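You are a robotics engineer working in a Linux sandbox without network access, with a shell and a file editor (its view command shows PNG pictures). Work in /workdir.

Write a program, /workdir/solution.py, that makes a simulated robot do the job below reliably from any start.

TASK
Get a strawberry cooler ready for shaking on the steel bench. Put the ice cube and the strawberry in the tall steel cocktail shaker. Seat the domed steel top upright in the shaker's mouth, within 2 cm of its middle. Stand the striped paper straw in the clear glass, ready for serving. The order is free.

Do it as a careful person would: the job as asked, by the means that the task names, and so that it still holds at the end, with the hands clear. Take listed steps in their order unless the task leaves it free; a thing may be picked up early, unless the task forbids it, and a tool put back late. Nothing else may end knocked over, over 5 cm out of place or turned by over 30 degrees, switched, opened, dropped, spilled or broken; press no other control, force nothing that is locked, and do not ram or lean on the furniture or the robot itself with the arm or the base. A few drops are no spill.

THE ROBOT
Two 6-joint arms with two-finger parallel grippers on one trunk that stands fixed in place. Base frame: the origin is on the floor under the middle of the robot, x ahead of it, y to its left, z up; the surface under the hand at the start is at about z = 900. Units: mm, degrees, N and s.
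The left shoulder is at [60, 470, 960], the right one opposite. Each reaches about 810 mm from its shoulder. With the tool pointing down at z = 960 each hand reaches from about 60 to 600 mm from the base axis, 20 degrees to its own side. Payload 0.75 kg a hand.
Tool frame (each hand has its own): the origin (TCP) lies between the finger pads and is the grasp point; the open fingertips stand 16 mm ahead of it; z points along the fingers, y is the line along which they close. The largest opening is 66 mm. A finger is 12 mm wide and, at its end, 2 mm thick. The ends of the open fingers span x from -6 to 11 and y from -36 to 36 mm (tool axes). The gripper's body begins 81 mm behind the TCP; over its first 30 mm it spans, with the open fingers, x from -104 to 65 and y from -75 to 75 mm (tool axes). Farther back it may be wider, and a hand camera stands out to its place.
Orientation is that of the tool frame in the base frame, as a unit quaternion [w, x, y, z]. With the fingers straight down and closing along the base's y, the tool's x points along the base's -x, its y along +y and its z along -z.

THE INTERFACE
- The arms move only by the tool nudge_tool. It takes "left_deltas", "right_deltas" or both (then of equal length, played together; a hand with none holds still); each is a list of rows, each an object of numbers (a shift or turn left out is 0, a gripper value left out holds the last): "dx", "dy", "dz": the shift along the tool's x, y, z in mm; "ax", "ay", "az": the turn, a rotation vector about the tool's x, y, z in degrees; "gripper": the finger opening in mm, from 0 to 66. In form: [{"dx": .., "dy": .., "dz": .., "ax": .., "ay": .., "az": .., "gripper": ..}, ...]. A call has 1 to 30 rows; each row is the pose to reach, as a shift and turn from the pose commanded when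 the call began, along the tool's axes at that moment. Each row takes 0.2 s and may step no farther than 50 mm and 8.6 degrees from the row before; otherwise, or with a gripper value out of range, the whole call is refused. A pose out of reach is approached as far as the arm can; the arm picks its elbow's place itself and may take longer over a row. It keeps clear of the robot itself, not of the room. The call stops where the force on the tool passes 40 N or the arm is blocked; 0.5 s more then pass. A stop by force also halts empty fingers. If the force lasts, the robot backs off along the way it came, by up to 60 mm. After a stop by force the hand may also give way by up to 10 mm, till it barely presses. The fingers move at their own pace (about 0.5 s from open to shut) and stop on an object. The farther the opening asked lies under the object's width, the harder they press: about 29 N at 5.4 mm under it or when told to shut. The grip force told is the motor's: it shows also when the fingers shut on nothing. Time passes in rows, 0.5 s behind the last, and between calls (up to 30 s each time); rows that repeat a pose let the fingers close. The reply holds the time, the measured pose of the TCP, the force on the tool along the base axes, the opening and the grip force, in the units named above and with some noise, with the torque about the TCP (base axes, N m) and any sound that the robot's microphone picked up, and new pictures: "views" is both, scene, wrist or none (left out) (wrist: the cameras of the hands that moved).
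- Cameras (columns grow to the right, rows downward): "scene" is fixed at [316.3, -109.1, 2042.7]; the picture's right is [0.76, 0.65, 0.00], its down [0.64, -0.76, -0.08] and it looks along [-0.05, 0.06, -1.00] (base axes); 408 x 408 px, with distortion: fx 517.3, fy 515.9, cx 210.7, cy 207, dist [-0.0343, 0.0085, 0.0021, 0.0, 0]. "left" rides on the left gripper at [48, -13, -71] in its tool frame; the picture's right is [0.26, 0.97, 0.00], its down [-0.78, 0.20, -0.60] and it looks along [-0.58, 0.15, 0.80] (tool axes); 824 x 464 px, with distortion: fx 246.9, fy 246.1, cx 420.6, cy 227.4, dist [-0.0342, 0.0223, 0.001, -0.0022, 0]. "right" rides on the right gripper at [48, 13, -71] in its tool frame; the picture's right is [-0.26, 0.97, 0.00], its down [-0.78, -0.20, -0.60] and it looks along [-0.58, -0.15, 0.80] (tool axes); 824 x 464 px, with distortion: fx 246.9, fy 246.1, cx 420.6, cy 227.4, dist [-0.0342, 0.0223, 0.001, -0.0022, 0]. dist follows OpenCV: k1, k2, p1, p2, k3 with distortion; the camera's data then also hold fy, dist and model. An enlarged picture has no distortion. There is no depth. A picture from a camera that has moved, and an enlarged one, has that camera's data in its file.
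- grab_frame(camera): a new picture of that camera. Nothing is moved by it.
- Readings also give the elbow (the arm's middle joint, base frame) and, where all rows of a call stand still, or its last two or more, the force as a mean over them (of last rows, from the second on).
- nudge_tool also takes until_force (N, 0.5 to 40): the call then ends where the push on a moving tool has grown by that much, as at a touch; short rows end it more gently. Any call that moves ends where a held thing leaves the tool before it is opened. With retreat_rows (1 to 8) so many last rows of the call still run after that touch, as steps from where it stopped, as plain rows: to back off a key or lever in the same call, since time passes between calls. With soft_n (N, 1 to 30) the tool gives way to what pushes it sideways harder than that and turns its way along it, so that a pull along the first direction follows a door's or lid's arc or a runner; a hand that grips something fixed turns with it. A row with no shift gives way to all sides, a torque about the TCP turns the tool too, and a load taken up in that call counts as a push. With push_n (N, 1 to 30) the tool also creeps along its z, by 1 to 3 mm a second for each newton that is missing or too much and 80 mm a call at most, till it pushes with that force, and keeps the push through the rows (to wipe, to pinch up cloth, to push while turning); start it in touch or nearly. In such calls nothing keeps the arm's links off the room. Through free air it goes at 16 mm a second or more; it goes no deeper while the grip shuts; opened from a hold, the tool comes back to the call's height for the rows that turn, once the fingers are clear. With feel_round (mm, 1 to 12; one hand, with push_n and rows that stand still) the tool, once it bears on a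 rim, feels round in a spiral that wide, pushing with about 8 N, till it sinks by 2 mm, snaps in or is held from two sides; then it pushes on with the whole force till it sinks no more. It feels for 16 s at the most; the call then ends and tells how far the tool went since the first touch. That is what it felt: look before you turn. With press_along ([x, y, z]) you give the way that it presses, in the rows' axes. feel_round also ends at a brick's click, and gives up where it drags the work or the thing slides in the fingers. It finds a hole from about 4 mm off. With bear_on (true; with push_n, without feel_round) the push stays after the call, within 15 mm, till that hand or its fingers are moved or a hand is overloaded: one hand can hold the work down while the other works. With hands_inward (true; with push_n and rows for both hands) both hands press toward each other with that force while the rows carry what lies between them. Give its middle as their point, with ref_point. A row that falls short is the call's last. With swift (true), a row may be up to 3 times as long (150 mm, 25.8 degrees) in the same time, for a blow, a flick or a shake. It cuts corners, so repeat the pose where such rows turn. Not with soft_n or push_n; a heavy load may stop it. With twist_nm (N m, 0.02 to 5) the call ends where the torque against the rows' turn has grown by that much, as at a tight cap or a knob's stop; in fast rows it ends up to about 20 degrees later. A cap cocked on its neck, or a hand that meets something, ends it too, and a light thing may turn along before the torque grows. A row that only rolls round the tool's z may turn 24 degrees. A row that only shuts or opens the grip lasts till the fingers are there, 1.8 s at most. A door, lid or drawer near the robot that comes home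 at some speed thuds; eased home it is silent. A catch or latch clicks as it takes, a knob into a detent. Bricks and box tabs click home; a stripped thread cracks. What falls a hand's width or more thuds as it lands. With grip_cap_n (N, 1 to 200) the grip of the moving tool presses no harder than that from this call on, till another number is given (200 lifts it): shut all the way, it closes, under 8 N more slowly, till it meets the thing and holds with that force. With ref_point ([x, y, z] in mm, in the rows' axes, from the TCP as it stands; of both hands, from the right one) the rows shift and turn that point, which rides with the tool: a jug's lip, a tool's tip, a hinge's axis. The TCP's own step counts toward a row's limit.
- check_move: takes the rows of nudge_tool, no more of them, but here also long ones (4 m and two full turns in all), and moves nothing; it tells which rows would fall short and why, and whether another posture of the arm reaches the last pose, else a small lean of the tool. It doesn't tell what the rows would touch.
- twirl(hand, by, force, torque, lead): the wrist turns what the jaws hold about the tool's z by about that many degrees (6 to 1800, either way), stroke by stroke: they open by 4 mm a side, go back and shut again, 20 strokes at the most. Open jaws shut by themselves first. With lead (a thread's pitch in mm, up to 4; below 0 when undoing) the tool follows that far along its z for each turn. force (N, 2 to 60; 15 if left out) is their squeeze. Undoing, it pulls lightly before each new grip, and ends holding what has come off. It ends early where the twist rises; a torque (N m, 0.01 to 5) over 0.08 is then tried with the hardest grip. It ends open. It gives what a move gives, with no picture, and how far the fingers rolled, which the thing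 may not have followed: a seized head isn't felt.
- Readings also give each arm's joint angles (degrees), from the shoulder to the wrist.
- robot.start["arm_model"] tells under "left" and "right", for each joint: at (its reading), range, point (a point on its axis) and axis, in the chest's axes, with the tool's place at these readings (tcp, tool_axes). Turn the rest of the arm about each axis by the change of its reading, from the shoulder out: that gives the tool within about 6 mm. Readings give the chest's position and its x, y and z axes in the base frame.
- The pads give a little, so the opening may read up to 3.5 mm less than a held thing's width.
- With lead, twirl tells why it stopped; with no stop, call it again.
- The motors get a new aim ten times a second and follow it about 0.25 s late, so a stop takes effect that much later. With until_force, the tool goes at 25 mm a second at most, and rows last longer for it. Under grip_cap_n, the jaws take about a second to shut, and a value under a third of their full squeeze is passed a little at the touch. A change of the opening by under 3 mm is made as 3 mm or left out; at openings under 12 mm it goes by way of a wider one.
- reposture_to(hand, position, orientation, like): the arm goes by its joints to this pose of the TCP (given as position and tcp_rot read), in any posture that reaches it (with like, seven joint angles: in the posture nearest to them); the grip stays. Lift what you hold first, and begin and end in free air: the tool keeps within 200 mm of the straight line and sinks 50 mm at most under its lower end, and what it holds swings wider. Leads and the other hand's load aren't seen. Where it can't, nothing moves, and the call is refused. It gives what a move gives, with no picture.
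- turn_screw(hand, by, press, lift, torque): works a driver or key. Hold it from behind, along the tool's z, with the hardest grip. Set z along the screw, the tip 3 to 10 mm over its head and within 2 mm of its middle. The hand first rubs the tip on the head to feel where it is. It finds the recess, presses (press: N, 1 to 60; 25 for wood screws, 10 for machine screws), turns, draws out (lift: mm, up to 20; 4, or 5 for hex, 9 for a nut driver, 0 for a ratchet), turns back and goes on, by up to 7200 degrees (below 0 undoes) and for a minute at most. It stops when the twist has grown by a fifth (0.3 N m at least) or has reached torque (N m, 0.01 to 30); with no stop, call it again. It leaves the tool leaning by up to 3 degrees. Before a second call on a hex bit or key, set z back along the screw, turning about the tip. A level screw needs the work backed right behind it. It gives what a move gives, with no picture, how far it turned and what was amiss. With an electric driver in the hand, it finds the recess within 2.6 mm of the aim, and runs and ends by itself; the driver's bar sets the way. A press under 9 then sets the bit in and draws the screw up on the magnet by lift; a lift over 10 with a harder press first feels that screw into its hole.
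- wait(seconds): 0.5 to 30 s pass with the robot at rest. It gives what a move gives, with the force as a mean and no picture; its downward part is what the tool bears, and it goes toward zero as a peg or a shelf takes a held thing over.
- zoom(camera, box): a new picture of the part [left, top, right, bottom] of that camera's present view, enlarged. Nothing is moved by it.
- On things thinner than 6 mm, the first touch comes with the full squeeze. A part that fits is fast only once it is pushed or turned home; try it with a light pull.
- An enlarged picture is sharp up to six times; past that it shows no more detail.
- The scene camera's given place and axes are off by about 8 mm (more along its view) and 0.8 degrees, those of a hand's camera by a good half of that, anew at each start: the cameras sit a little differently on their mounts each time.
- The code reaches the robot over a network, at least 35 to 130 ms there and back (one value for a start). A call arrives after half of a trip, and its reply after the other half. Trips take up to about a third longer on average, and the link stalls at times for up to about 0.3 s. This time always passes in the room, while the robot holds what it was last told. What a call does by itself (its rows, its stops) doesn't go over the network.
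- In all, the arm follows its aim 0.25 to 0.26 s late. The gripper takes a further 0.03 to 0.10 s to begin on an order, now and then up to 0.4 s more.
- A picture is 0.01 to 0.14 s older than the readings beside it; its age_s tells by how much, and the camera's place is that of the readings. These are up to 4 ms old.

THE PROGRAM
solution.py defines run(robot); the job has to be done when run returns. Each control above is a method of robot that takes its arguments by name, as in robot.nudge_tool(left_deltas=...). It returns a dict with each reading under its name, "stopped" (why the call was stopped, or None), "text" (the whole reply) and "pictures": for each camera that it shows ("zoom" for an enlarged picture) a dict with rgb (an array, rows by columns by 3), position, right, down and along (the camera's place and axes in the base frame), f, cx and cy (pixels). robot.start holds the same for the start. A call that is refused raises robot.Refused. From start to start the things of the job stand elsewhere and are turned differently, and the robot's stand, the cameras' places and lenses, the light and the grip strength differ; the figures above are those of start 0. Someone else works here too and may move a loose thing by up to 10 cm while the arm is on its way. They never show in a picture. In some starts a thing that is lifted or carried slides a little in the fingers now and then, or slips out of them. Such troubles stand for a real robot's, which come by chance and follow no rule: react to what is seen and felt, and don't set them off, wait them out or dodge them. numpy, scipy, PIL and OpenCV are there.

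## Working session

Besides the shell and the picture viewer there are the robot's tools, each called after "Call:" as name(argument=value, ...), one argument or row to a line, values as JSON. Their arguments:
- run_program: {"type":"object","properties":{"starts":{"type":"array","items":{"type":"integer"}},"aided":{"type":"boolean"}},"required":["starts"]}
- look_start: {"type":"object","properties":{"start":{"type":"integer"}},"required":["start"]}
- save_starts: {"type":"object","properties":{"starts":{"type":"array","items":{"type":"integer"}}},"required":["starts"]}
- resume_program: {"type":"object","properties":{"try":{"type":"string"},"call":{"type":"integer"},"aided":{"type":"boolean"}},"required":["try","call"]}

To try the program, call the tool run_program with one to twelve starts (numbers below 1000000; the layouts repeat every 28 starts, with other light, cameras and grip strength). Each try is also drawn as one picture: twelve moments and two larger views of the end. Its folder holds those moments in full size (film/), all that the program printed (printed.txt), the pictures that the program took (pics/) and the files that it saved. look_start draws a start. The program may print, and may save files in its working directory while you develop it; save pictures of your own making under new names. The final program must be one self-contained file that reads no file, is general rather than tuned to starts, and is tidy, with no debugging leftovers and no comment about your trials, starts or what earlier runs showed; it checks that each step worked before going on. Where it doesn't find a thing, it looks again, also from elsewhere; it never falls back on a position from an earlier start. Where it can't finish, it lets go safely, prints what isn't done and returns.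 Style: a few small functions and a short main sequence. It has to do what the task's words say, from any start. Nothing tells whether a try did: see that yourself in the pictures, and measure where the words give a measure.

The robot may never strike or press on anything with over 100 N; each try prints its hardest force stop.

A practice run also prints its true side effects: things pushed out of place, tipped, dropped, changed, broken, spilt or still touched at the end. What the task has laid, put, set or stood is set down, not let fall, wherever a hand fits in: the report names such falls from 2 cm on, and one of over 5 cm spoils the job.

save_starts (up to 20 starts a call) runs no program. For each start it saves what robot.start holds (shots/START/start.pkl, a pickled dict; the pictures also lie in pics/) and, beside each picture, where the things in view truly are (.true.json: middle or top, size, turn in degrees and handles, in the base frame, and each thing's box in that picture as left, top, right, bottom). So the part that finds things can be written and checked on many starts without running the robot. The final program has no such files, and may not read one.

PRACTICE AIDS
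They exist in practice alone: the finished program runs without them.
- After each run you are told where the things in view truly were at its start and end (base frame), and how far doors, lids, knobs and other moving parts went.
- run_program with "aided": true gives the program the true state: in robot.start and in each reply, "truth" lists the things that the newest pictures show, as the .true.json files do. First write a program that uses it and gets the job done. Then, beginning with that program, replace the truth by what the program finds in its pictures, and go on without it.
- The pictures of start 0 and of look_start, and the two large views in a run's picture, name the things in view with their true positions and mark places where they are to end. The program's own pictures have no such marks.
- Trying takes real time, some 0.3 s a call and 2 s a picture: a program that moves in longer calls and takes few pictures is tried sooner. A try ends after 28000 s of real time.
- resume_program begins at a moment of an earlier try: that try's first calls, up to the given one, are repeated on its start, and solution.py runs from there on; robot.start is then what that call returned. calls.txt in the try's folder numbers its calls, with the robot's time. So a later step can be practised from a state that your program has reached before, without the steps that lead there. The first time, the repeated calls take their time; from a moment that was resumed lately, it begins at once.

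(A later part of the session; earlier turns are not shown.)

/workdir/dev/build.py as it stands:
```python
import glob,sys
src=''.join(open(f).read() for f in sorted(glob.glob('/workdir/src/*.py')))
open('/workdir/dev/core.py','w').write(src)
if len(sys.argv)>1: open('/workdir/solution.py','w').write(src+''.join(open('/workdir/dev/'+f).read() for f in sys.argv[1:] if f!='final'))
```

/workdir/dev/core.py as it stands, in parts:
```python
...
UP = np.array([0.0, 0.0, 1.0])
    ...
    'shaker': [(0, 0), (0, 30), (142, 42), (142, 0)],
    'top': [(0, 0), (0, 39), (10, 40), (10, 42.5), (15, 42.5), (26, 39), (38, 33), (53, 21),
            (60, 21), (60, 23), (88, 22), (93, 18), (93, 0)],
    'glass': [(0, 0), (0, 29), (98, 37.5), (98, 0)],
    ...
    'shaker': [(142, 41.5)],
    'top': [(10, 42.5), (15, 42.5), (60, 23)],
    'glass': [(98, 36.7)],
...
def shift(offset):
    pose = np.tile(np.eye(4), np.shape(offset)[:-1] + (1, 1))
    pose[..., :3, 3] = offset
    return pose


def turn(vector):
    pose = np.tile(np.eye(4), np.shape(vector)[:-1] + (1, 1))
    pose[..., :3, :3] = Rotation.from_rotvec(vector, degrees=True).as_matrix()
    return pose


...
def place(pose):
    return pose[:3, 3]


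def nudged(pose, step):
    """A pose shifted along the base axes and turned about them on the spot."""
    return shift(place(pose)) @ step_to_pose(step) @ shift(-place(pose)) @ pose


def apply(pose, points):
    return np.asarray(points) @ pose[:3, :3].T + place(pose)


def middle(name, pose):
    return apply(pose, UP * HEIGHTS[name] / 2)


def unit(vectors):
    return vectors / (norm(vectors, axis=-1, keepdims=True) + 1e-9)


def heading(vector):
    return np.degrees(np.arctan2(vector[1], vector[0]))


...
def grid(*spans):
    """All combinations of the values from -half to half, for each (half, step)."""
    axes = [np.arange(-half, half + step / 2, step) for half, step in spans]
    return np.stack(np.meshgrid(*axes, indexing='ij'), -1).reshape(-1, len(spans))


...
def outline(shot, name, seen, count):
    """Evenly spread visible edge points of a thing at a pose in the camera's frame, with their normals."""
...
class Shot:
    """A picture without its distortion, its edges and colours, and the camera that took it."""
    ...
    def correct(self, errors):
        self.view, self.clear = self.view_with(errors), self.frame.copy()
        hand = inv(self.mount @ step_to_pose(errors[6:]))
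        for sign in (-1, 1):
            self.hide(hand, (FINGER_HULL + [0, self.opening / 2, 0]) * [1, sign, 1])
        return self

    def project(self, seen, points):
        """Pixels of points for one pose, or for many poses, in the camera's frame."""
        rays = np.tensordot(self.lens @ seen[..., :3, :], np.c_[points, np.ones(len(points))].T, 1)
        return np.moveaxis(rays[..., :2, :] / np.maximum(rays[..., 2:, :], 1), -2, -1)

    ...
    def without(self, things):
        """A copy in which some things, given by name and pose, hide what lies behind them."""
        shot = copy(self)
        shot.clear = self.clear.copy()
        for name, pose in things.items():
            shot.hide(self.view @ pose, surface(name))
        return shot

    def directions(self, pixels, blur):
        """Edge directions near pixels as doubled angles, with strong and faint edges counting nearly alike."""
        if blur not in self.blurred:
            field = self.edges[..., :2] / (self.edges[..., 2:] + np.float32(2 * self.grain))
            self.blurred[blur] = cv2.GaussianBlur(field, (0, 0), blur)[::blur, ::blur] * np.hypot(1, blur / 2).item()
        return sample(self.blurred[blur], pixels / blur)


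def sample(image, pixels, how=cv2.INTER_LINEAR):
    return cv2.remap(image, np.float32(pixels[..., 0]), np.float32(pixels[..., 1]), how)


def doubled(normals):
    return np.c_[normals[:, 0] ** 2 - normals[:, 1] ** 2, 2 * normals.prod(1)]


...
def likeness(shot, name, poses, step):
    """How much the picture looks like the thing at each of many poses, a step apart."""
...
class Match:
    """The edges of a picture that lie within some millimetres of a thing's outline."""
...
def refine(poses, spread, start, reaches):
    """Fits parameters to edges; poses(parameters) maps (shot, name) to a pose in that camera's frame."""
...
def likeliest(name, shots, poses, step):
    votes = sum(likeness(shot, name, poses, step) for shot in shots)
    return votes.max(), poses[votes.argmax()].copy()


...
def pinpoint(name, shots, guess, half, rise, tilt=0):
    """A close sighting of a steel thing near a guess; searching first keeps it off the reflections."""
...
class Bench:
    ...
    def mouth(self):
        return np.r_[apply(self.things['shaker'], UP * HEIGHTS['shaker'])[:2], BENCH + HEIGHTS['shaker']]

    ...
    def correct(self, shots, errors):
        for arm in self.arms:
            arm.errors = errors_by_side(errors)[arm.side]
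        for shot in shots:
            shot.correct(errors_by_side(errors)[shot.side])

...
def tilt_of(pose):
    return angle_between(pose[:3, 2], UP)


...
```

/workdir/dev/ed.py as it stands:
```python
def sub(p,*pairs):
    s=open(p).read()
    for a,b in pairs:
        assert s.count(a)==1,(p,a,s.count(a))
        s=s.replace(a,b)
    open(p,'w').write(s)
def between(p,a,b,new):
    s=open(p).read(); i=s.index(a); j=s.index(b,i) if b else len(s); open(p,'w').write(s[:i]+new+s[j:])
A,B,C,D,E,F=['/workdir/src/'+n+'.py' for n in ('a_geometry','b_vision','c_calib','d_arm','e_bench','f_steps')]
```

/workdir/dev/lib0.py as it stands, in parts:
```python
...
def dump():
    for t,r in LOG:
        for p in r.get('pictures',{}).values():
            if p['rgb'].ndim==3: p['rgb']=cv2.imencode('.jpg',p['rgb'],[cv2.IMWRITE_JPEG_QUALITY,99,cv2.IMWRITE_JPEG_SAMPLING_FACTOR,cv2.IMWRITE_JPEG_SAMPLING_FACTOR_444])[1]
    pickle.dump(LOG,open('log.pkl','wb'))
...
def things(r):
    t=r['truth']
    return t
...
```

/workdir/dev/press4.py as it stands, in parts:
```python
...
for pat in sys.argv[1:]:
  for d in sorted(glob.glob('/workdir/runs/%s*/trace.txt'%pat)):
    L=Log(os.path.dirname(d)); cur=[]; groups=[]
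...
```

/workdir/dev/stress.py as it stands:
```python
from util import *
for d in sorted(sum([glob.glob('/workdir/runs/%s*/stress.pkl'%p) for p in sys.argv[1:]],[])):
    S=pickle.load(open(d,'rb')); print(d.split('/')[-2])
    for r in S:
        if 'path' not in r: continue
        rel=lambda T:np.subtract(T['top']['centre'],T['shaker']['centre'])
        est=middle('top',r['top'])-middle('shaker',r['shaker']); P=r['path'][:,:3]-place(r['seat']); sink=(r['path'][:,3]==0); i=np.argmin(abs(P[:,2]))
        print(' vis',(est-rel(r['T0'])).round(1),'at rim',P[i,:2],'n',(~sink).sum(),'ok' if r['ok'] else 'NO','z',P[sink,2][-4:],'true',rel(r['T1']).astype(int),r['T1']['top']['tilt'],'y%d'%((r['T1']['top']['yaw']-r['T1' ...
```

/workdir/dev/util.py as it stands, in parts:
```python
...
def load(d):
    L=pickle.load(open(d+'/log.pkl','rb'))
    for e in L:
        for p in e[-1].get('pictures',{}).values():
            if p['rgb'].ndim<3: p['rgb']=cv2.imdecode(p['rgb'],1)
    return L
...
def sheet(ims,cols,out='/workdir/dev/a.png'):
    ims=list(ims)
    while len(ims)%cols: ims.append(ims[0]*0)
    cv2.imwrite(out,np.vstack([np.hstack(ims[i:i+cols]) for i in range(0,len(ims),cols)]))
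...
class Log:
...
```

```bash
cd /workdir/dev
cat > mouthdata.py <<'EOF'
from util import *
import re
OUT=[]
for pat in sys.argv[1:]:
  for d in sorted(glob.glob('/workdir/runs/%s*/trace.txt'%pat)):
    L=Log(os.path.dirname(d)); lines=list(open(d))
    for l in lines:
        m=re.search(r'pinpoint top (\[[^]]*\]) score (\S+) \[([^]]*)\] tilt \[([^]]*)\]',l)
        if not m: continue
        ids=eval(m[1]); es=[L.L['shots'][i] for i in ids]; T=es[-1]['truth']
        if 'top' not in T or T['shaker']['centre'][2]>972: continue
        t=np.fromstring(m[4],sep=' '); top=shift(np.fromstring(m[3],sep=' '))@turn([-t[1],t[0],0])
        OUT.append(dict(run=d.split('/')[-2],es=es,err=L.err,top=top,shaker=es[-1]['things']['shaker'],rel=np.subtract(T['top']['centre'],T['shaker']['centre']),T=T,ids=ids))
pickle.dump(OUT,open('mouth.pkl','wb')); print(len(OUT))
EOF
python3 mouthdata.py 040 041 042 043 072
cat > mouth.py <<'EOF'
from util import *
from multiprocessing import Pool
cv2.setNumThreads(1)
D=pickle.load(open('/workdir/dev/mouth.pkl','rb'))
def shots_of(d):
    out=[]
    for e in d['es']:
        pic=dict(e['pic']); pic['rgb']=cv2.imdecode(pic['rgb'],1); sh=Shot(pic,e['side'],e['joints'],e['opening']).correct(d['err'][e['side']]); sh.rgb=pic['rgb']; out.append(sh)
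    return out
def geo(d,shots):
    v=np.array([place(d['top'])-place(inv(s.view)) for s in shots]); return np.array([heading(x) for x in v]),norm(v,axis=1),np.degrees(np.arcsin(-unit(v)[:,2]))
def error(d,shots,top,shaker):
    return apply(turn(UP*-geo(d,shots)[0].mean()),middle('top',top)-middle('shaker',shaker)-d['rel'])
def base(i):
    d=D[i]; shots=shots_of(d); top=pinpoint('top',shots,d['top'],4,4,4); sh=pinpoint('shaker',shots,shift([*place(d['shaker'])[:2],900]),16,0)
    return top.pose,sh.pose,error(d,shots,top.pose,sh.pose),geo(d,shots),top.score,sh.score
if __name__=='__main__':
    R=Pool(os.cpu_count()).map(base,range(len(D))); pickle.dump(R,open('/workdir/dev/mouth_base.pkl','wb'))
    from itertools import groupby
    for run,g in groupby(zip(D,R),key=lambda x:x[0]['run']):
        g=list(g); E=np.array([r[2] for d,r in g]); print(run[:3],run[9:],len(g),'along',E[:,0],'across sd %.1f'%np.sqrt((E[:,1]**2).mean()),'span %.0f'%np.mean([np.ptp(r[3][0]) for d,r in g]),'far %.0f'%np.mean([r[3][1] for d,r in g]))
EOF
nproc; time OMP_NUM_THREADS=1 OPENBLAS_NUM_THREADS=1 python3 mouth.py | sed -E 's/ +/ /g; s/\[ /[/g'
```

```text
81
2
040 44 2 along [-1.2 1.1] across sd 0.4 span 57 far 250
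040 46 2 along [-0.9 0.2] across sd 0.9 span 55 far 284
040 47 6 along [-1.2 -1.3 0.6 -0.1 -1.4 3.1] across sd 0.6 span 50 far 312
040 48 2 along [0.2 0.7] across sd 0.3 span 55 far 269
040 52 3 along [-1.5 -0.4 1.6] across sd 0.5 span 61 far 338
040 53 3 along [1.1 0.6 -0.2] across sd 0.7 span 54 far 293
040 55 2 along [-1.5 1.2] across sd 0.7 span 55 far 250
040 6 3 along [-0.1 0.6 -0.2] across sd 0.5 span 51 far 310
041 12 2 along [-1.6 1.1] across sd 0.6 span 55 far 264
041 49 2 along [-2.2 -0.2] across sd 0.8 span 57 far 276
041 51 3 along [-0.1 0.8 1.1] across sd 0.3 span 60 far 286
041 56 2 along [0.7 2.9] across sd 0.6 span 56 far 287
041 58 2 along [1. 1.3] across sd 0.2 span 56 far 339
041 60 2 along [0.1 1.6] across sd 0.9 span 55 far 339
041 65 2 along [-0.2 1.9] across sd 0.8 span 55 far 272
041 8 3 along [-0.3 0.4 -0.4] across sd 0.8 span 56 far 294
042 57 2 along [-0.1 2. ] across sd 0.4 span 57 far 316
042 59 2 along [-1. 1.2] across sd 0.2 span 57 far 292
042 67 3 along [-1.4 -0.9 0. ] across sd 1.2 span 43 far 415
043 70 2 along [-0.3 1.4] across sd 0.6 span 55 far 263
072 1002 7 along [-4.1 -1.6 0. 0.5 -2.5 -2.7 -2.2] across sd 0.7 span 50 far 342
072 1003 1 along [0.4] across sd 0.1 span 60 far 286
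072 1011 2 along [1.3 0.9] across sd 0.7 span 54 far 306
072 1015 10 along [-3.3 -1.3 -3.3 -4.2 -2.7 -1.1 -4.9 -5.5 -4.7 -1.6] across sd 0.8 span 50 far 355
072 1017 1 along [0.2] across sd 0.4 span 56 far 281
072 1018 7 along [1.4 2.4 0.7 1.6 -0.3 0.1 0.9] across sd 1.1 span 50 far 296
072 2017 3 along [-0.1 -0.8 -0.7] across sd 1.0 span 57 far 313
real	0m25.056s
user	0m44.806s
sys	0m0.731s
```

```bash
cd /workdir/dev; cat > m2.py <<'EOF'
from mouth import *
R=pickle.load(open('mouth_base.pkl','rb'))
idx=[i for i,d in enumerate(D) if '1015' in d['run']]; ims=[]
for i in (idx[7],idx[1]):
    shots=shots_of(D[i]); print(R[i][2],R[i][3],shots[0].light.shape,shots[0].lens[0,0])
    for s in shots:
        c=s.project(s.view,[place(R[i][0])+UP*15])[0]; k=3.1*apply(s.view,place(R[i][0]))[2]/s.lens[0,0]
        A=np.array([[k,0,200-k*c[0]],[0,k,280-k*c[1]]]); im=cv2.warpAffine(np.ascontiguousarray(s.rgb[...,::-1]),A,(400,540),flags=cv2.INTER_CUBIC)
        for n,p in (('top',R[i][0]),('shaker',R[i][1])):
            m=Match(s,n,s.view@p,.6); ok={tuple(q) for q in m.points}; P,_=outline(s,n,s.view@p,int(80*m.scale))
            for q,u in zip(P,s.project(s.view@p,P)): cv2.circle(im,tuple(((u*k+A[:,2])*16).astype(int).tolist()),14,(0,255,0) if tuple(q) in ok else (255,0,255),-1,cv2.LINE_AA,4)
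        ims.append(im)
sheet(ims,3,'/workdir/dev/mouth_1015.png')
EOF
python3 m2.py
```

```text
[-5.5  0.2  1.5] (array([-69.6, -44.4, -20.3]), array([351.3, 347.8, 352.5]), array([ 9.8, 19.5, 10.2])) (460, 824) 859.3
[-1.3 -0.7  1.5] (array([-77.2, -56.6, -25.9]), array([431.7, 373.7, 298. ]), array([10. , 20.2, 10.4])) (460, 824) 1066.7
```

View /workdir/dev/mouth_1015.png

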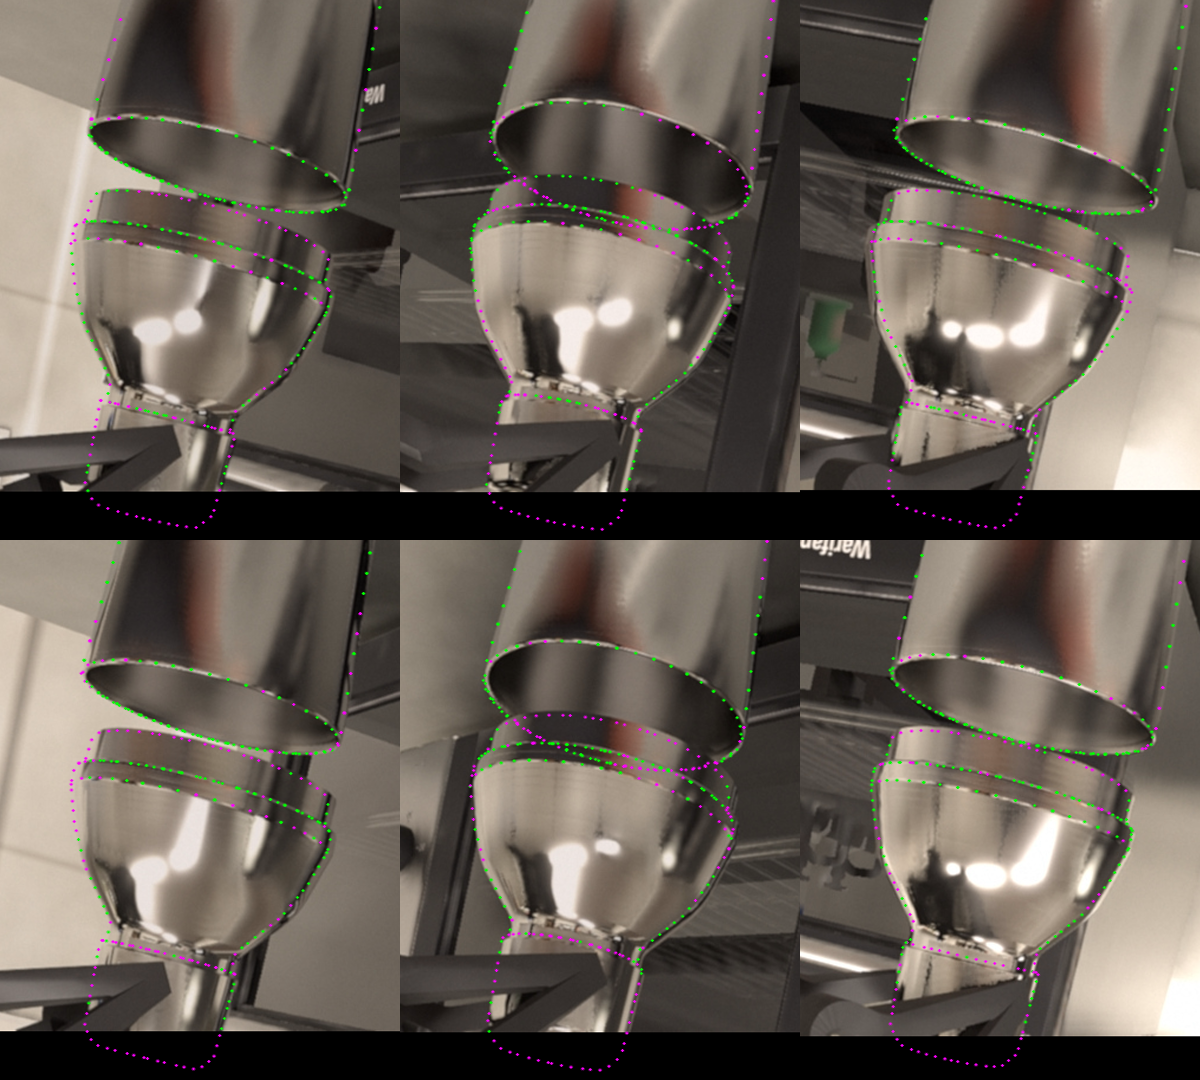

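```bash
cd /workdir/dev; cat > m3.py <<'EOF'
from mouth import *
R=pickle.load(open('mouth_base.pkl','rb'))
def single(name,s,pose):
    for half,step in ((5,1),(1,.4)):
        pose=likeliest(name,[s],shift(grid((half,step/2),(half,step/2),(0,1))@s.view[:3,:3])@pose,step)[1]
    x,m=refine(lambda x:{(s,name):nudged(s.view@pose,x)},(3,3,.3,.1,.1,1),np.zeros(6),(1.2,.8))
    return nudged(s.view@pose,x),m[0]
def job(i):
    d=D[i]; shots=shots_of(d); out=[]
    top=R[i][0]; top=shift(middle('shaker',R[i][1])+d['rel']-middle('top',top))@top
    for s in shots:
        o={}
        for name,pose,zs in (('top',top,np.arange(-20,100,.25)),('shaker',R[i][1],np.arange(45,165,.25))):
            seen,m=single(name,s,pose); eye=place(inv(seen)); a=np.radians(heading(eye)); rs=np.arange(-50,50.01,.25)
            side=np.array([-np.sin(a),np.cos(a),0]); P=zs[:,None,None]*UP+rs[None,:,None]*side
            uv=s.project(seen,P.reshape(-1,3)).reshape(len(zs),len(rs),2); e=sample(s.edges[...,2],uv); 
            pts,nor=outline(s,name,seen,400); px=s.project(seen,pts); k=s.lens[0,0]/seen[2,3]; offs=np.arange(-3,3.01,.25)
            # outward / upward sense of the normal
            out_dir=s.project(seen,pts+unit(pts*[1,1,0]))-px; up=s.project(seen,pts+UP)-px
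            lateral=abs(unit(pts*[1,1,0])@side)
            sg=np.sign((nor*np.where(lateral[:,None]>.93,out_dir,up)).sum(1)); nor=nor*sg[:,None]
            E=sample(s.edges,px[:,None]+k*offs[:,None]*nor[:,None]); pw=np.einsum('kmc,kc->km',E[...,:2],doubled(nor)).clip(0); pw=pw/(pw.max(1,keepdims=True)+s.grain)
            o[name]=(np.float16(e**.5),pts,lateral,pw,np.degrees(np.arctan2(eye[2]-pts[:,2].mean(),norm(eye[:2]))),(unit(pts*[1,1,0])@unit(eye*[1,1,0])))
        out.append(o)
    return out
if __name__=='__main__':
    idx=[i for i,d in enumerate(D) if d['rel'][2]>125]
    O=sum(Pool(2).map(job,idx),[]); print(len(O)); offs=np.arange(-3,3.01,.25)
    def pk(v): v=v.mean(0); w=(v-(v.max()+v.min())/2).clip(0); return '%.2f(%.2f)'%((w@offs)/w.sum(),offs[v.argmax()])
    for name,bins in (('top',[1,5,9.9,15.1,19,23,27,31,35,39,43,47,51,55,59.9,66,75,85]),('shaker',[70,85,100,115,130,141])):
        pts,lat,pw,fr=[np.concatenate([o[name][k] for o in O]) for k in (1,2,3,5)]
        circ=np.isin(pts[:,2].round(3),[0,10,15,60,142])
        print(name,[(a,pk(pw[(lat>.93)&~circ&(pts[:,2]>a)&(pts[:,2]<b)])) for a,b in zip(bins,bins[1:])])
        for z in ((0,10,15,60) if name=='top' else (142,)):
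            for f in (1,-1):
                m=(abs(pts[:,2]-z)<1e-3)&(fr*f>.6)
                if m.sum()>50: print('  circle',z,f,pk(pw[m]),(pw[m].mean(0)*100).astype(int)[::2])
    ims=[]
    for name in ('top','shaker'):
        M=np.mean([np.float32(o[name][0]) for o in O if o['top'][4]<11],0); ims.append(cv2.cvtColor(np.uint8((M/M.max()*300).clip(0,255))[::-1],cv2.COLOR_GRAY2BGR))
    sheet(ims,2,'/workdir/dev/mean_edges.png')
EOF
OMP_NUM_THREADS=1 OPENBLAS_NUM_THREADS=1 python3 m3.py
```

```text
177
top [(1, '0.12(0.00)'), (5, '-0.05(0.00)'), (9.9, '-0.12(0.00)'), (15.1, '-0.03(0.00)'), (19, '0.11(0.00)'), (23, '0.35(0.25)'), (27, '0.99(1.00)'), (31, '1.28(1.25)'), (35, '1.07(1.25)'), (39, '1.07(1.25)'), (43, '1.00(1.25)'), (47, '0.92(1.25)'), (51, '1.14(1.25)'), (55, '0.18(0.25)'), (59.9, '-0.75(0.00)'), (66, '-0.05(0.00)'), (75, '0.02(0.00)')]
  circle 0 1 -0.83(-0.75) [ 6  7 10 25 56 49 15  1  0  0  0  0  0]
  circle 10 1 0.08(0.00) [ 0  0  0  3 18 36 59 42 27  8  2  3  4]
  circle 15 1 0.38(0.50) [ 2  2  2  2  5 20 43 48 33 13  2  0  0]
  circle 60 1 -0.89(-3.00) [30 25 19 10  3  2  4  7 13 20 20 20 12]
shaker [(70, '0.02(0.00)'), (85, '0.12(0.25)'), (100, '0.09(0.00)'), (115, '0.08(0.00)'), (130, '-0.85(0.00)')]
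  circle 142 1 0.03(0.00) [ 0  0  3 16 27 31 58 34 19 10  2  0  0]
  circle 142 -1 -0.05(0.00) [10 11 12 12 12 19 26 17 13 13 12 12 13]
```

View /workdir/dev/mean_edges.png

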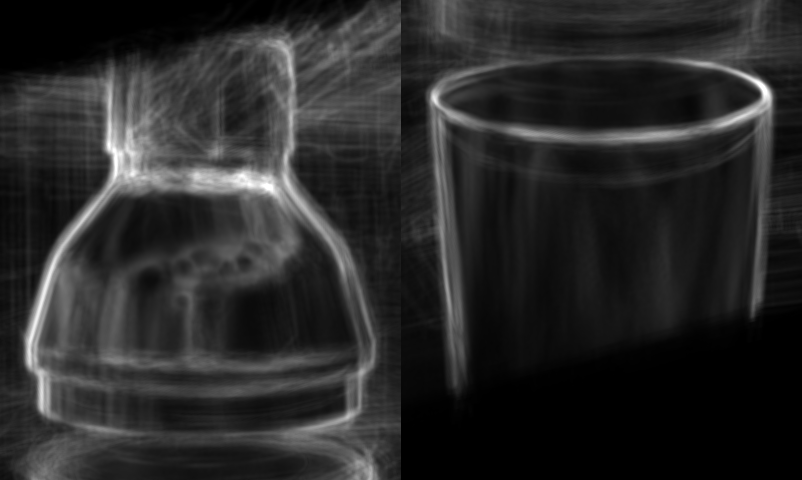

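```bash
cd /workdir/dev; python3 - <<'EOF'
from ed import *
sub(A,("""[(0, 0), (0, 39), (10, 40), (10, 42.5), (15, 42.5), (26, 39), (38, 33), (53, 21),
            (60, 21), (60, 23), (88, 22), (93, 18), (93, 0)]""","""[(0, 0), (0, 39.1), (11, 40), (11, 42.4), (16, 42.5), (39, 35), (56, 21.2),
            (62, 21.2), (62, 23), (88, 22), (93, 18), (93, 0)]"""),("[(10, 42.5), (15, 42.5), (60, 23)]","[(11, 42.4), (16, 42.5), (62, 23)]"))
EOF
sed -i 's/\[1,5,9.9,15.1,19,23,27,31,35,39,43,47,51,55,59.9,66,75,85\]/[1,5,10.9,16.1,19,23,27,31,35,39,43,47,51,56,61.9,66,75,85]/; s/\[0,10,15,60,142\]/[0,11,16,62,142]/; s/(0,10,15,60)/(0,11,16,62)/' m3.py; OMP_NUM_THREADS=1 OPENBLAS_NUM_THREADS=1 python3 m3.py
```

```text
177
top [(1, '-0.00(0.00)'), (5, '-0.01(-0.25)'), (10.9, '-0.08(0.00)'), (16.1, '-0.08(0.00)'), (19, '0.06(0.00)'), (23, '0.24(0.25)'), (27, '0.43(0.50)'), (31, '0.16(0.50)'), (35, '-0.42(-0.25)'), (39, '-0.56(-0.25)'), (43, '-0.54(-0.25)'), (47, '-0.57(-0.25)'), (51, '-0.52(-0.25)'), (56, '0.01(0.00)'), (61.9, '-0.18(0.00)'), (66, '-0.01(0.00)'), (75, '0.07(0.00)')]
  circle 0 1 0.02(0.00) [ 4  4  5  7  9 32 73 35  3  0  0  0  0]
  circle 11 1 -0.25(0.00) [ 0  0  1 10 39 44 61 30  8  3  3  4  4]
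  circle 16 1 0.02(0.00) [ 2  2  2  2 10 36 55 39 18  4  0  0  0]
  circle 62 1 0.45(0.75) [20  6  4  5  5 11 26 30 29 18  7  5  7]
shaker [(70, '0.02(0.00)'), (85, '0.12(0.25)'), (100, '0.09(0.00)'), (115, '0.08(0.00)'), (130, '-0.85(0.00)')]
  circle 142 1 0.03(0.00) [ 0  0  3 16 27 31 58 34 19 10  2  0  0]
  circle 142 -1 -0.05(0.00) [10 11 12 12 12 19 26 17 13 13 12 12 13]
```

```bash
cd /workdir/dev; python3 - <<'EOF'
from ed import *
sub(A,("(16, 42.5), (39, 35), (56, 21.2),\n            (62, 21.2), (62, 23),","(16, 42.4), (30, 38.4), (38, 35), (55.5, 21.2),\n            (62.5, 21.2), (62.5, 23),"),("[(11, 42.4), (16, 42.5), (62, 23)]","[(11, 42.4), (16, 42.4), (62.5, 23)]"))
EOF
cat > m4.py <<'EOF'
from mouth import *
R=pickle.load(open('mouth_base.pkl','rb'))
def centred(shot,things,half):
    shot=copy(shot)
    for half,step in ((half,1),):
        shifts=shift(grid((half,step/2),(half,step/2),(0,1))@shot.view[:3,:3])
        shot.view=shot.view@shifts[sum(likeness(shot,n,shifts@p,step) for n,p in things.items()).argmax()]
    x,m=refine(lambda x:{(shot,n):shift(x)@shot.view@p for n,p in things.items()},(3,3,DEPTH),np.zeros(3),(1.2,.8))
    shot.view=shift(x)@shot.view
    return shot
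DEPTH=.5
def joint(shots,top,sh,roll=.01):
    def poses(x):
        return {(s,n):nudged(s.view@shift(place(top)),np.r_[e[:3],0,0,e[3]])@shift(-place(top))@p for s,e in zip(shots,x[6:].reshape(-1,4)) for n,p in (('top',nudged(top,x[:6])),('shaker',sh))}
    x,m=refine(poses,np.r_[5,5,5,5,5,1,np.tile([3,3,2,roll],len(shots))],np.zeros(6+4*len(shots)),(1.2,.8,.8))
    return nudged(top,x[:6])
def job(i):
    d=D[i]; shots=shots_of(d); sh=R[i][1]; out=[]
    t0=pinpoint('top',shots,d['top'],6,4,4); out.append((t0.pose,t0.score))
    al=[centred(s,{'shaker':sh},5) for s in shots]; t1=pinpoint('top',al,d['top'],6,4,4); out.append((t1.pose,t1.score))
    out.append((joint(al,t1.pose,sh),0)); out.append((joint(al,t1.pose,sh,.5),0))
    return [np.r_[error(d,shots,p,sh),sc,tilt_of(p)-d['T']['top']['tilt']] for p,sc in out],max(norm(place(inv(s.view)@a.view)) for s,a in zip(shots,al))
if __name__=='__main__':
    O=Pool(2).map(job,range(len(D))); E=np.array([o[0] for o in O]); hov=np.array([d['rel'][2]>125 for d in D]); pickle.dump(E,open('m4.pkl','wb'))
    np.set_printoptions(precision=2); print('shifts',np.percentile([o[1] for o in O],[50,90,100]))
    for m in (hov,~hov):
        for k in range(E.shape[1]): print(m.sum(),k,'mean',E[m,k].mean(0),'sd',E[m,k].std(0),'max',abs(E[m,k]).max(0),'min score %.2f'%E[m,k,3].min())
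EOF
OMP_NUM_THREADS=1 OPENBLAS_NUM_THREADS=1 python3 m4.py
```

```text
shifts [1.36 5.24 5.87]
59 0 mean [-0.13  0.06 -0.12  0.67 -0.  ] sd [1.24 0.74 0.5  0.04 0.73] max [4.07 2.26 1.25 0.75 1.83] min score 0.51
59 1 mean [-0.03  0.02  0.08  0.67  0.06] sd [1.09 0.63 0.49 0.04 0.58] max [2.7  2.2  1.58 0.75 1.26] min score 0.53
59 2 mean [ 0.02  0.01 -0.03  0.   -0.08] sd [1.07 0.59 0.5  0.   0.55] max [3.04 1.83 1.25 0.   1.41] min score 0.00
59 3 mean [ 0.14  0.1  -0.11  0.   -0.13] sd [1.19 0.63 0.55 0.   0.56] max [3.3  2.02 1.41 0.   1.08] min score 0.00
22 0 mean [ 0.65  0.09 -0.33  0.65  0.39] sd [0.91 0.51 0.57 0.05 2.39] max [2.29 1.14 1.58 0.71 9.45] min score 0.49
22 1 mean [ 0.93  0.07 -2.15  0.58  0.73] sd [1.28 0.53 2.37 0.05 1.91] max [3.49 1.23 6.15 0.68 5.7 ] min score 0.50
22 2 mean [ 1.02  0.07 -2.16  0.    0.5 ] sd [1.12 0.5  2.38 0.   1.75] max [3.24 1.38 6.08 0.   5.22] min score 0.00
22 3 mean [ 1.24  0.06 -2.26  0.    0.52] sd [1.22 0.54 2.35 0.   1.75] max [3.63 1.56 6.3  0.   5.25] min score 0.00
```

```bash
cd /workdir/dev; sed -i "s/tilt_of(p)-d\['T'\]\['top'\]\['tilt'\]\]/tilt_of(p)-d['T']['top']['tilt'],np.degrees(apply(turn(UP*-geo(d,shots)[0].mean()),p[:3,2])[:2]),np.degrees(apply(turn(UP*-geo(d,shots)[0].mean()),sh[:3,2])[:2])]/" m4.py; OMP_NUM_THREADS=1 OPENBLAS_NUM_THREADS=1 python3 m4.py >/dev/null; python3 - <<'EOF'
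from mouth import *
np.set_printoptions(precision=2)
E=pickle.load(open('m4.pkl','rb')); hov=np.array([d['rel'][2]>125 for d in D]); e=E[hov,2]
for k in (0,1):
    X=np.c_[np.radians(e[:,5+k]),np.radians(e[:,7+k]),np.ones(len(e))]; c=np.linalg.lstsq(X,e[:,k],rcond=None)[0]; print(k,c,(e[:,k]-X@c).std(),'tilt sd',e[:,5+k].std(),e[:,7+k].std())
np.set_printoptions(precision=1)
for d,x in zip([d for d,h in zip(D,hov) if h],e):
    if abs(x[0])>1.5: print(d['run'],d['ids'],x[:3],x[5:],[ (np.subtract(s['truth']['top']['centre'],d['T']['top']['centre']).astype(int).tolist()) for s in d['es'][:2]])
EOF
```

```text
0 [ -8.06 111.77   0.11] 0.983475213092797 tilt sd 0.8123743910565597 0.21253787543533492
1 [-2.32 75.94  0.11] 0.526415651476794 tilt sd 1.3307002341200576 0.1817211073302861
040_start6 [47, 49, 51] [ 2.5 -0.3  0.4] [-1.2  0.7  0.2 -0.1] [[0, 0, 0], [0, 0, 0]]
040_start6 [53, 55, 57] [ 2.3  0.4 -0.2] [-0.7 -0.1  0.3 -0.1] [[0, 0, 0], [0, 0, 0]]
041_start12 [40, 42, 44] [-1.5  0.1 -0.2] [ 0.  -1.4 -0.1  0. ] [[0, 0, 0], [0, 0, 0]]
041_start49 [40, 42, 44] [-2.1  0.   1.2] [ 0.6 -0.3 -0.   0.2] [[0, 0, 0], [0, 0, 0]]
041_start51 [46, 48, 50] [1.9 0.1 0.7] [ 0.2 -0.2  0.3 -0.3] [[0, 0, 0], [0, 0, 0]]
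072_start1002 [28, 30, 32] [-2.6  0.2  0.2] [-1.2 -1.3 -0.1 -0. ] [[0, 0, 0], [0, 0, 0]]
072_start1015 [70, 72, 74] [-3.  -0.4  0.2] [-0.3  0.1 -0.3 -0.1] [[0, 0, 0], [0, 0, 0]]
072_start1018 [34, 36, 38] [ 1.6 -0.5 -0.7] [-0.1  0.5 -0.  -0.5] [[0, 0, 0], [0, 0, 0]]
072_start1018 [40, 42, 44] [ 2.1  0.1 -0.2] [ 0.5 -0.8 -0.2 -0.4] [[0, 0, 0], [0, 0, 0]]
```

```bash
cd /workdir/dev; sed -i "s/middle('top',top)-middle('shaker',shaker)-d\['rel'\]/middle('top',top)-apply(shaker,UP*142)+UP*71-d['rel']/" mouth.py; cat > m5.py <<'EOF'
from m4 import *
ims=[]
for run,ids in (('072_start1015',70),('040_start6',47)):
    i=[i for i,d in enumerate(D) if d['run']==run and d['ids'][0]==ids][0]; d=D[i]
    shots=shots_of(d); sh=R[i][1]; al=[centred(s,{'shaker':sh},5) for s in shots]; t=pinpoint('top',al,d['top'],6,4,4).pose
    print(error(d,shots,t,sh),geo(d,shots),[place(a.view@inv(s.view)) for s,a in zip(shots,al)])
    for s in al:
        c=s.project(s.view,[place(t)+UP*5])[0]; k=4.6*apply(s.view,place(t))[2]/s.lens[0,0]; u=s.project(s.view,[place(t)+UP*15])[0]-c; u/=norm(u); M=k*np.array([[-u[1],u[0]],[-u[0],-u[1]]])
        A=np.c_[M,[230,250]-M@c]; im=cv2.warpAffine(np.ascontiguousarray(s.rgb[...,::-1]),A,(460,480),flags=cv2.INTER_CUBIC)
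        for n,p in (('top',t),('shaker',sh)):
            m=Match(s,n,s.view@p,.6); ok={tuple(q) for q in m.points}; P,_=outline(s,n,s.view@p,int(80*m.scale))
            for q,u in zip(P,s.project(s.view@p,P)): cv2.circle(im,tuple(((M@u+A[:,2])*16).astype(int).tolist()),14,(0,255,0) if tuple(q) in ok else (255,0,255),-1,cv2.LINE_AA,4)
        ims.append(im)
sheet(ims,3,'/workdir/dev/mouth_worst.png')
EOF
python3 m5.py
```

```text
[-2.1 -0.4  0.2] (array([-70. , -45. , -20.3]), array([353. , 348. , 352.6]), array([10.3, 19.6, 10.1])) [array([-1. ,  0.1, -0.4]), array([ 1.4, -0.2,  0. ]), array([-0.1,  0.6,  0.3])]
[ 2.5 -0.1  0.3] (array([-71.4, -50.1, -20.5]), array([404.9, 243.2, 299.1]), array([20.6, 20.6, 19.8])) [array([ 0.2, -0.3,  0.2]), array([-0.1,  0.1, -0.2]), array([ 0.6,  1. , -0.2])]
```

View /workdir/dev/mouth_worst.png

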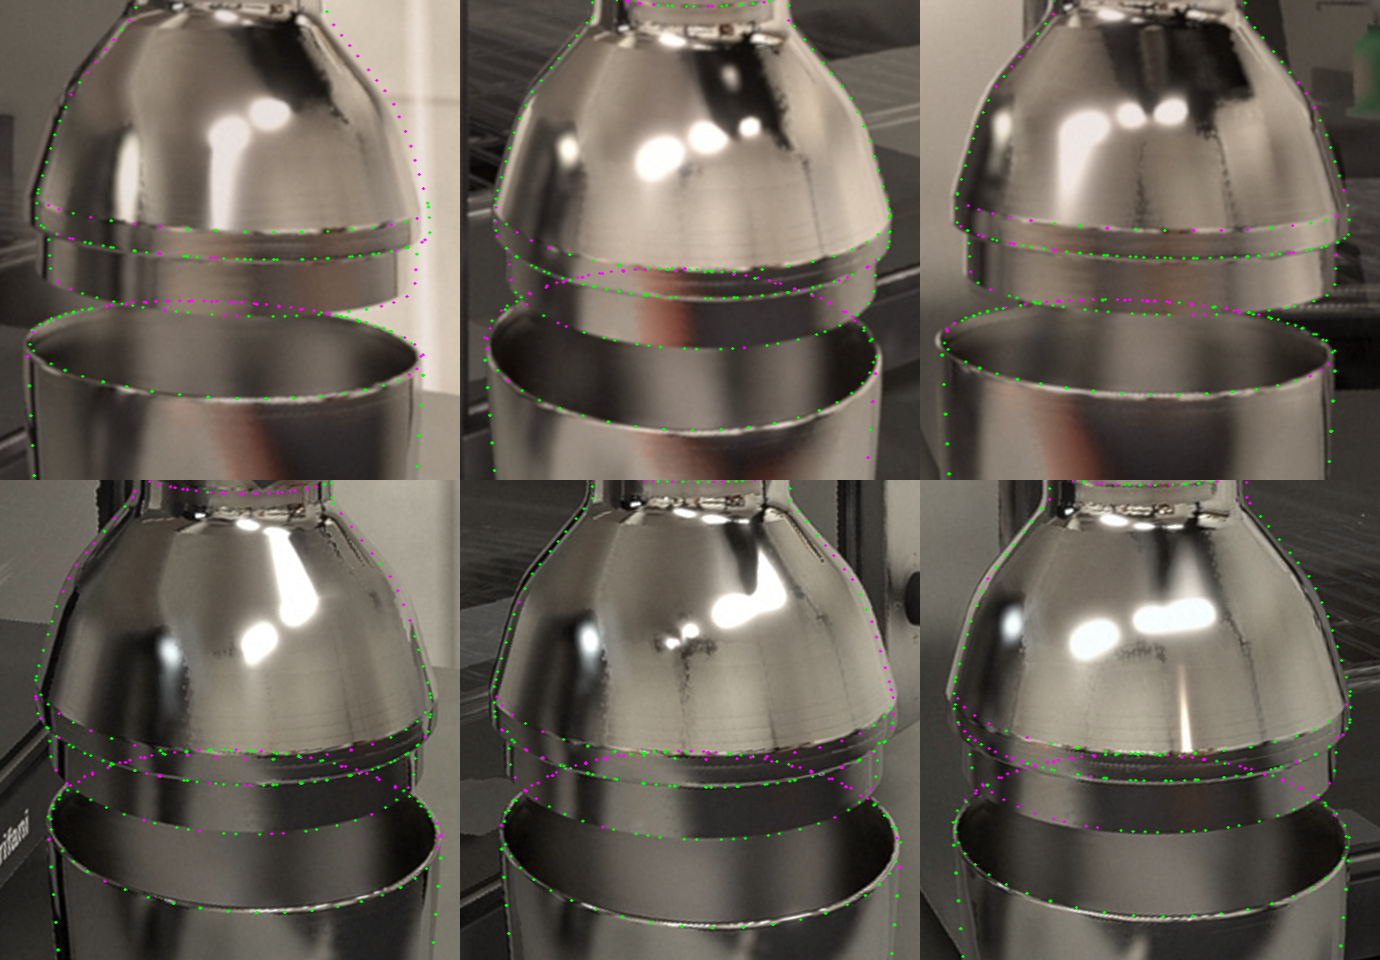

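```bash
cd /workdir/dev; cat > m6.py <<'EOF'
from mouth import *
import m4
R=m4.R
P=dict(w=0,g=2)
def likeness(shot,name,poses,step):
    seen=shot.view@poses; typical=seen[len(seen)//2]
    points,normals=outline(shot,name,typical,int(120/step)); pixels=shot.project(seen,points)
    blur=int(np.clip(0.5*step*shot.lens[0,0]/typical[2,3],1,5))
    votes=np.einsum('nkc,kc->nk',shot.directions(pixels,blur),np.float32(doubled(normals)))
    if step<2 and P['w']:
        out=unit(points*[1,1,0]); flank=abs(out@unit(place(inv(typical))*[1,1,0]))<.45
        votes-=P['w']*flank*np.einsum('nkc,kc->nk',shot.directions(shot.project(seen,points+P['g']*out),blur),np.float32(doubled(normals)))
    return (votes*sample(shot.clear,pixels)).mean(1)
core.likeness=m4.likeness=likeness
def job(i):
    d=D[i]; shots=shots_of(d); out=[]
    for w,g in eval(sys.argv[1]):
        P.update(w=w,g=g)
        sh=pinpoint('shaker',shots,shift([*place(d['shaker'])[:2],900]),16,0).pose; t0=pinpoint('top',shots,d['top'],6,4,4).pose; out.append((t0,sh))
        al=[m4.centred(s,{'shaker':sh},4) for s in shots]; t1=pinpoint('top',al,d['top'],6,4,4).pose; out.append((t1,sh)); out.append((m4.joint(al,t1,sh),sh))
    return [error(d,shots,*p) for p in out]
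if __name__=='__main__':
    E=np.array(Pool(2).map(job,[i for i,d in enumerate(D) if d['rel'][2]>125])); np.set_printoptions(precision=2)
    for k in range(E.shape[1]): print(eval(sys.argv[1])[k//3],k%3,'mean',E[:,k].mean(0),'sd',E[:,k].std(0),'max',abs(E[:,k]).max(0))
EOF
time OMP_NUM_THREADS=1 OPENBLAS_NUM_THREADS=1 python3 m6.py "[(0,2),(.6,2),(1,2),(1,1.5),(1.5,1.7)]"
```

```text
(0, 2) 0 mean [-0.06  0.17 -0.12] sd [1.12 0.63 0.5 ] max [3.59 1.78 1.25]
(0, 2) 1 mean [0.04 0.14 0.08] sd [1.03 0.57 0.49] max [2.63 1.72 1.58]
(0, 2) 2 mean [ 0.09  0.12 -0.03] sd [1.   0.53 0.5 ] max [2.62 1.49 1.25]
(0.6, 2) 0 mean [ 0.12  0.15 -0.13] sd [0.91 0.65 0.49] max [2.23 2.1  1.2 ]
(0.6, 2) 1 mean [-0.24  0.08  0.07] sd [0.87 0.59 0.48] max [2.26 1.57 1.24]
(0.6, 2) 2 mean [-0.12  0.08 -0.05] sd [0.93 0.56 0.47] max [2.6  1.35 1.1 ]
(1, 2) 0 mean [ 0.13  0.16 -0.13] sd [0.91 0.67 0.5 ] max [2.15 2.   1.2 ]
(1, 2) 1 mean [-0.31  0.07  0.05] sd [0.85 0.61 0.4 ] max [2.83 1.82 1.11]
(1, 2) 2 mean [-0.16  0.09 -0.07] sd [0.86 0.59 0.43] max [2.94 1.57 1.1 ]
(1, 1.5) 0 mean [ 0.2   0.14 -0.1 ] sd [1.05 0.88 0.47] max [4.81 3.02 1.32]
(1, 1.5) 1 mean [-0.32  0.09  0.09] sd [0.91 0.64 0.46] max [3.22 2.27 1.25]
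(1, 1.5) 2 mean [-0.1   0.08 -0.01] sd [0.94 0.63 0.49] max [2.8  2.08 1.08]
(1.5, 1.7) 0 mean [ 0.12  0.08 -0.04] sd [1.13 0.87 0.51] max [5.66 3.67 1.7 ]
(1.5, 1.7) 1 mean [-0.51  0.05  0.13] sd [1.05 0.59 0.48] max [4.56 2.27 1.22]
(1.5, 1.7) 2 mean [-0.36  0.04  0.03] sd [1.09 0.59 0.51] max [4.69 2.11 1.44]
real	2m31.235s
user	4m37.108s
sys	0m0.538s
```

```bash
cd /workdir/dev; python3 - <<'EOF' | sed -E 's/ +/ /g; s/\[ /[/g'
from util import *
for d in sorted(glob.glob('/workdir/runs/072*/stress.pkl')):
    for r in pickle.load(open(d,'rb')):
        if len(r.get('T2',[]))>1:
            print(d.split('/')[-2][-4:],*['%s z%d t%d/%d y%d;'%(np.int32(np.subtract(T['top']['centre'],T['shaker']['centre'])),T['shaker']['centre'][2]-971,T['top']['tilt'],T['shaker']['tilt'],(T['top']['yaw']-T['shaker']['yaw'])%360) for T in [r['T1']]+r['T2']])
EOF
tail -14 ../runs/072_start1015/trace.txt | sed -E 's/ +/ /g; s/\[ /[/g' | cut -c1-110; grep -E "find top|STOP|heard|truth moved top" ../runs/072_start1006/trace.txt | sed -E 's/ +/ /g; s/\[ /[/g' | cut -c1-110 | head -12
```

```text
1002 [0 0 114] z0 t2/0 y88; [4 2 113] z13 t2/2 y88; [3 1 113] z15 t2/1 y87; [2 1 112] z17 t2/2 y88; [1 0 112] z10 t2/1 y88; [2 0 112] z10 t2/1 y88;
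1003 [-1 -1 116] z0 t2/0 y11; [0 0 113] z17 t0/1 y11; [1 0 113] z19 t0/0 y11; [0 0 113] z21 t0/1 y11; [-1 0 113] z20 t0/0 y10; [0 -1 113] z18 t0/1 y10;
1011 [0 2 114] z0 t1/1 y70; [-1 1 113] z21 t1/1 y70; [-1 2 113] z21 t1/1 y70; [-1 1 113] z23 t1/1 y70; [-1 2 113] z20 t1/1 y71; [0 1 113] z20 t1/1 y70;
1015 [0 -2 116] z0 t2/0 y148; [0 -1 113] z12 t1/1 y147; [-1 -1 113] z17 t2/1 y148; [-2 -2 112] z21 t2/1 y148; [-1 -2 112] z20 t2/1 y147; [-1 -1 112] z16 t2/1 y148;
1017 [-1 1 115] z0 t2/0 y0; [-1 -1 115] z17 t1/1 y0; [-1 -2 115] z18 t1/1 y359; [0 -1 116] z17 t1/1 y0; [0 -1 115] z16 t1/1 y359; [-1 -1 116] z17 t1/1 y359;
1018 [0 -1 113] z0 t1/0 y91; [-2 2 114] z18 t1/2 y91; [-1 3 114] z19 t0/2 y91; [0 2 114] z17 t1/2 y91; [-1 2 114] z20 t1/2 y91; [-8 -1 131] z0 t1/0 y91;
1018 [-1 2 114] z0 t2/0 y119; [-2 0 113] z20 t2/1 y119; [-1 0 113] z21 t2/1 y118; [-2 0 113] z20 t2/1 y119; [-1 1 113] z20 t2/1 y119; [-2 1 113] z21 t2/1 y118;
2017 [0 1 113] z0 t1/0 y349; [0 0 113] z18 t1/0 y349; [0 -1 113] z21 t0/1 y349; [0 -1 113] z19 t1/0 y349; [0 -1 113] z19 t0/1 y349; [0 -1 113] z19 t1/1 y349;
[397 669s] move right [611. -147. 1124.] h44 l59 off [-1.2 -0.1 -1.4] [25.0, 11.6, 3.9]
[398 671s] truth moved shaker [614.0, -141.0, 978.0] [616.0, -139.0, 991.0] 1
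[398 671s] move right [611. -147. 1134.] h50 l59 off [1. 0.6 1.3] [-21.9, -8.5, -12.5]
[400 672s] truth moved shaker [616.0, -139.0, 991.0] [615.0, -141.0, 972.0] 1
[400 672s] move right [611. -147. 1120.] h50 l59 off [-0. -0.6 -2.9] [25.3, 12.3, 3.5]
[401 674s] truth moved shaker [615.0, -141.0, 972.0] [615.0, -141.0, 976.0] 1
[401 674s] move right [611. -147. 1120.] h56 l59 off [-0.3 -0.4 0.8] [-23.1, -8.4, -11.2]
[402 676s] truth moved shaker [615.0, -141.0, 976.0] [615.0, -141.0, 979.0] 1
[402 676s] move right [611. -147. 1124.] h44 l59 off [0.2 -0.3 0.2] [24.5, 10.2, 3.5]
[403 677s] truth moved shaker [615.0, -141.0, 979.0] [617.0, -141.0, 988.0] 1
[403 677s] move right [611. -147. 1134.] h50 l59 off [1.5 -0. -1.9] [-23.1, -8.6, -12.1]
[405 679s] truth moved shaker [617.0, -141.0, 987.0] [615.0, -139.0, 973.0] 1
[405 679s] move right [612. -146. 1118.] h50 l59 off [-1.3 0.2 -0.6] [25.5, 9.9, 3.5]
[405 679s] end; real 1469.89 cpu 107.58 MB 329
[36 92s] find top [14, 15, 16] score 0.47 vis 11.46 err [-9. -1. 0.8] tilt 0 0
[42 135s] truth moved top [475.0, -297.0, 946.0] [542.0, -280.0, 946.0] 0
[47 145s] find top [19, 20] score 0.56 vis 1.59 err [-2.4 1.2 0.8] tilt 0 0
[49 150s] find top [19, 20, 21] score 0.50 vis 2.52 err [-1.9 0.7 0.7] tilt 0 0
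[68 181s] STOP stopped in row 9 (right hand): the held thing left the tool; the commanded pose is now the meas
[76 195s] find top [26, 27] score 0.37 vis 1.00 err [14.5 156.3 12.5] tilt 0 104
[78 210s] find top [26, 27, 28] score 0.38 vis 1.12 err [-1.4 -19.2 12.5] tilt 0 104
[80 233s] find top [27, 28, 29] score 0.38 vis 2.00 err [-51.5 301.1 -1.7] tilt 106 104
[82 254s] find top [28, 29, 30] score 0.44 vis 1.00 err [-305.8 397.4 12.5] tilt 0 104
[84 276s] find top [29, 30, 31] score 0.25 vis 2.64 err [-17.6 139.5 -1.8] tilt 106 104
[86 295s] find top [30, 31, 32] score 0.55 vis 1.36 err [6.3 -1.9 -1.7] tilt 106 104
[89 322s] find top [31, 32, 33] score 0.30 vis 1.61 err [-340.5 26.1 12.5] tilt 0 104
```

```bash
cd /workdir/dev
cat > m7.py <<'EOF'
from m6 import *
P.update(w=.8,g=2)
def job(i):
    d=D[i]; shots=shots_of(d); out=[]; guess=shift([*place(d['shaker'])[:2],900])
    t0=pinpoint('top',shots,d['top'],6,4,4).pose; hid=lambda ss:[s.without({'top':t0}) for s in ss]
    s0=pinpoint('shaker',shots,guess,16,0).pose; out.append((t0,s0))
    s1=pinpoint('shaker',hid(shots),guess,16,0).pose; out.append((t0,s1))
    al=[m4.centred(s,{'top':t0},4) for s in shots]; out.append((t0,pinpoint('shaker',al,guess,16,0).pose)); out.append((t0,pinpoint('shaker',hid(al),guess,16,0).pose))
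    al=[m4.centred(s,{'top':t0,'shaker':s0},4) for s in shots]; t1=pinpoint('top',al,t0,2,2,4).pose; out.append((t1,pinpoint('shaker',al,s0,2,2).pose)); s2=pinpoint('shaker',hid(al),s0,2,2).pose; out.append((t1,s2)); out.append((m4.joint(al,t1,s2),s2))
    return [error(d,shots,*p) for p in out]
if __name__=='__main__':
    idx=[i for i,d in enumerate(D) if d['rel'][2]>125]
    E=np.array(Pool(2).map(job,idx)); np.set_printoptions(precision=2); pickle.dump((idx,E),open('m7.pkl','wb'))
    for k,n in enumerate('plain masked ontop ontop+mask both both+mask joint'.split()): print(n,'mean',E[:,k].mean(0),'sd',E[:,k].std(0),'max',abs(E[:,k]).max(0))
EOF
time OMP_NUM_THREADS=1 OPENBLAS_NUM_THREADS=1 python3 m7.py
```

```text
plain mean [ 0.17  0.11 -0.13] sd [0.85 0.63 0.48] max [2.31 2.1  1.2 ]
masked mean [ 0.23  0.15 -0.18] sd [0.88 0.68 0.49] max [2.28 2.08 1.18]
ontop mean [ 0.34  0.12 -0.17] sd [0.85 0.6  0.55] max [2.36 1.35 1.22]
ontop+mask mean [ 0.39  0.16 -0.2 ] sd [0.73 0.59 0.53] max [2.17 1.35 1.19]
both mean [ 0.13  0.13 -0.13] sd [0.68 0.55 0.55] max [1.72 1.31 1.38]
both+mask mean [ 0.23  0.11 -0.26] sd [0.78 0.58 0.48] max [1.85 1.31 1.22]
joint mean [ 0.19  0.09 -0.3 ] sd [0.89 0.57 0.51] max [2.12 1.32 1.46]
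real	0m49.540s
user	1m29.112s
sys	0m0.540s
```

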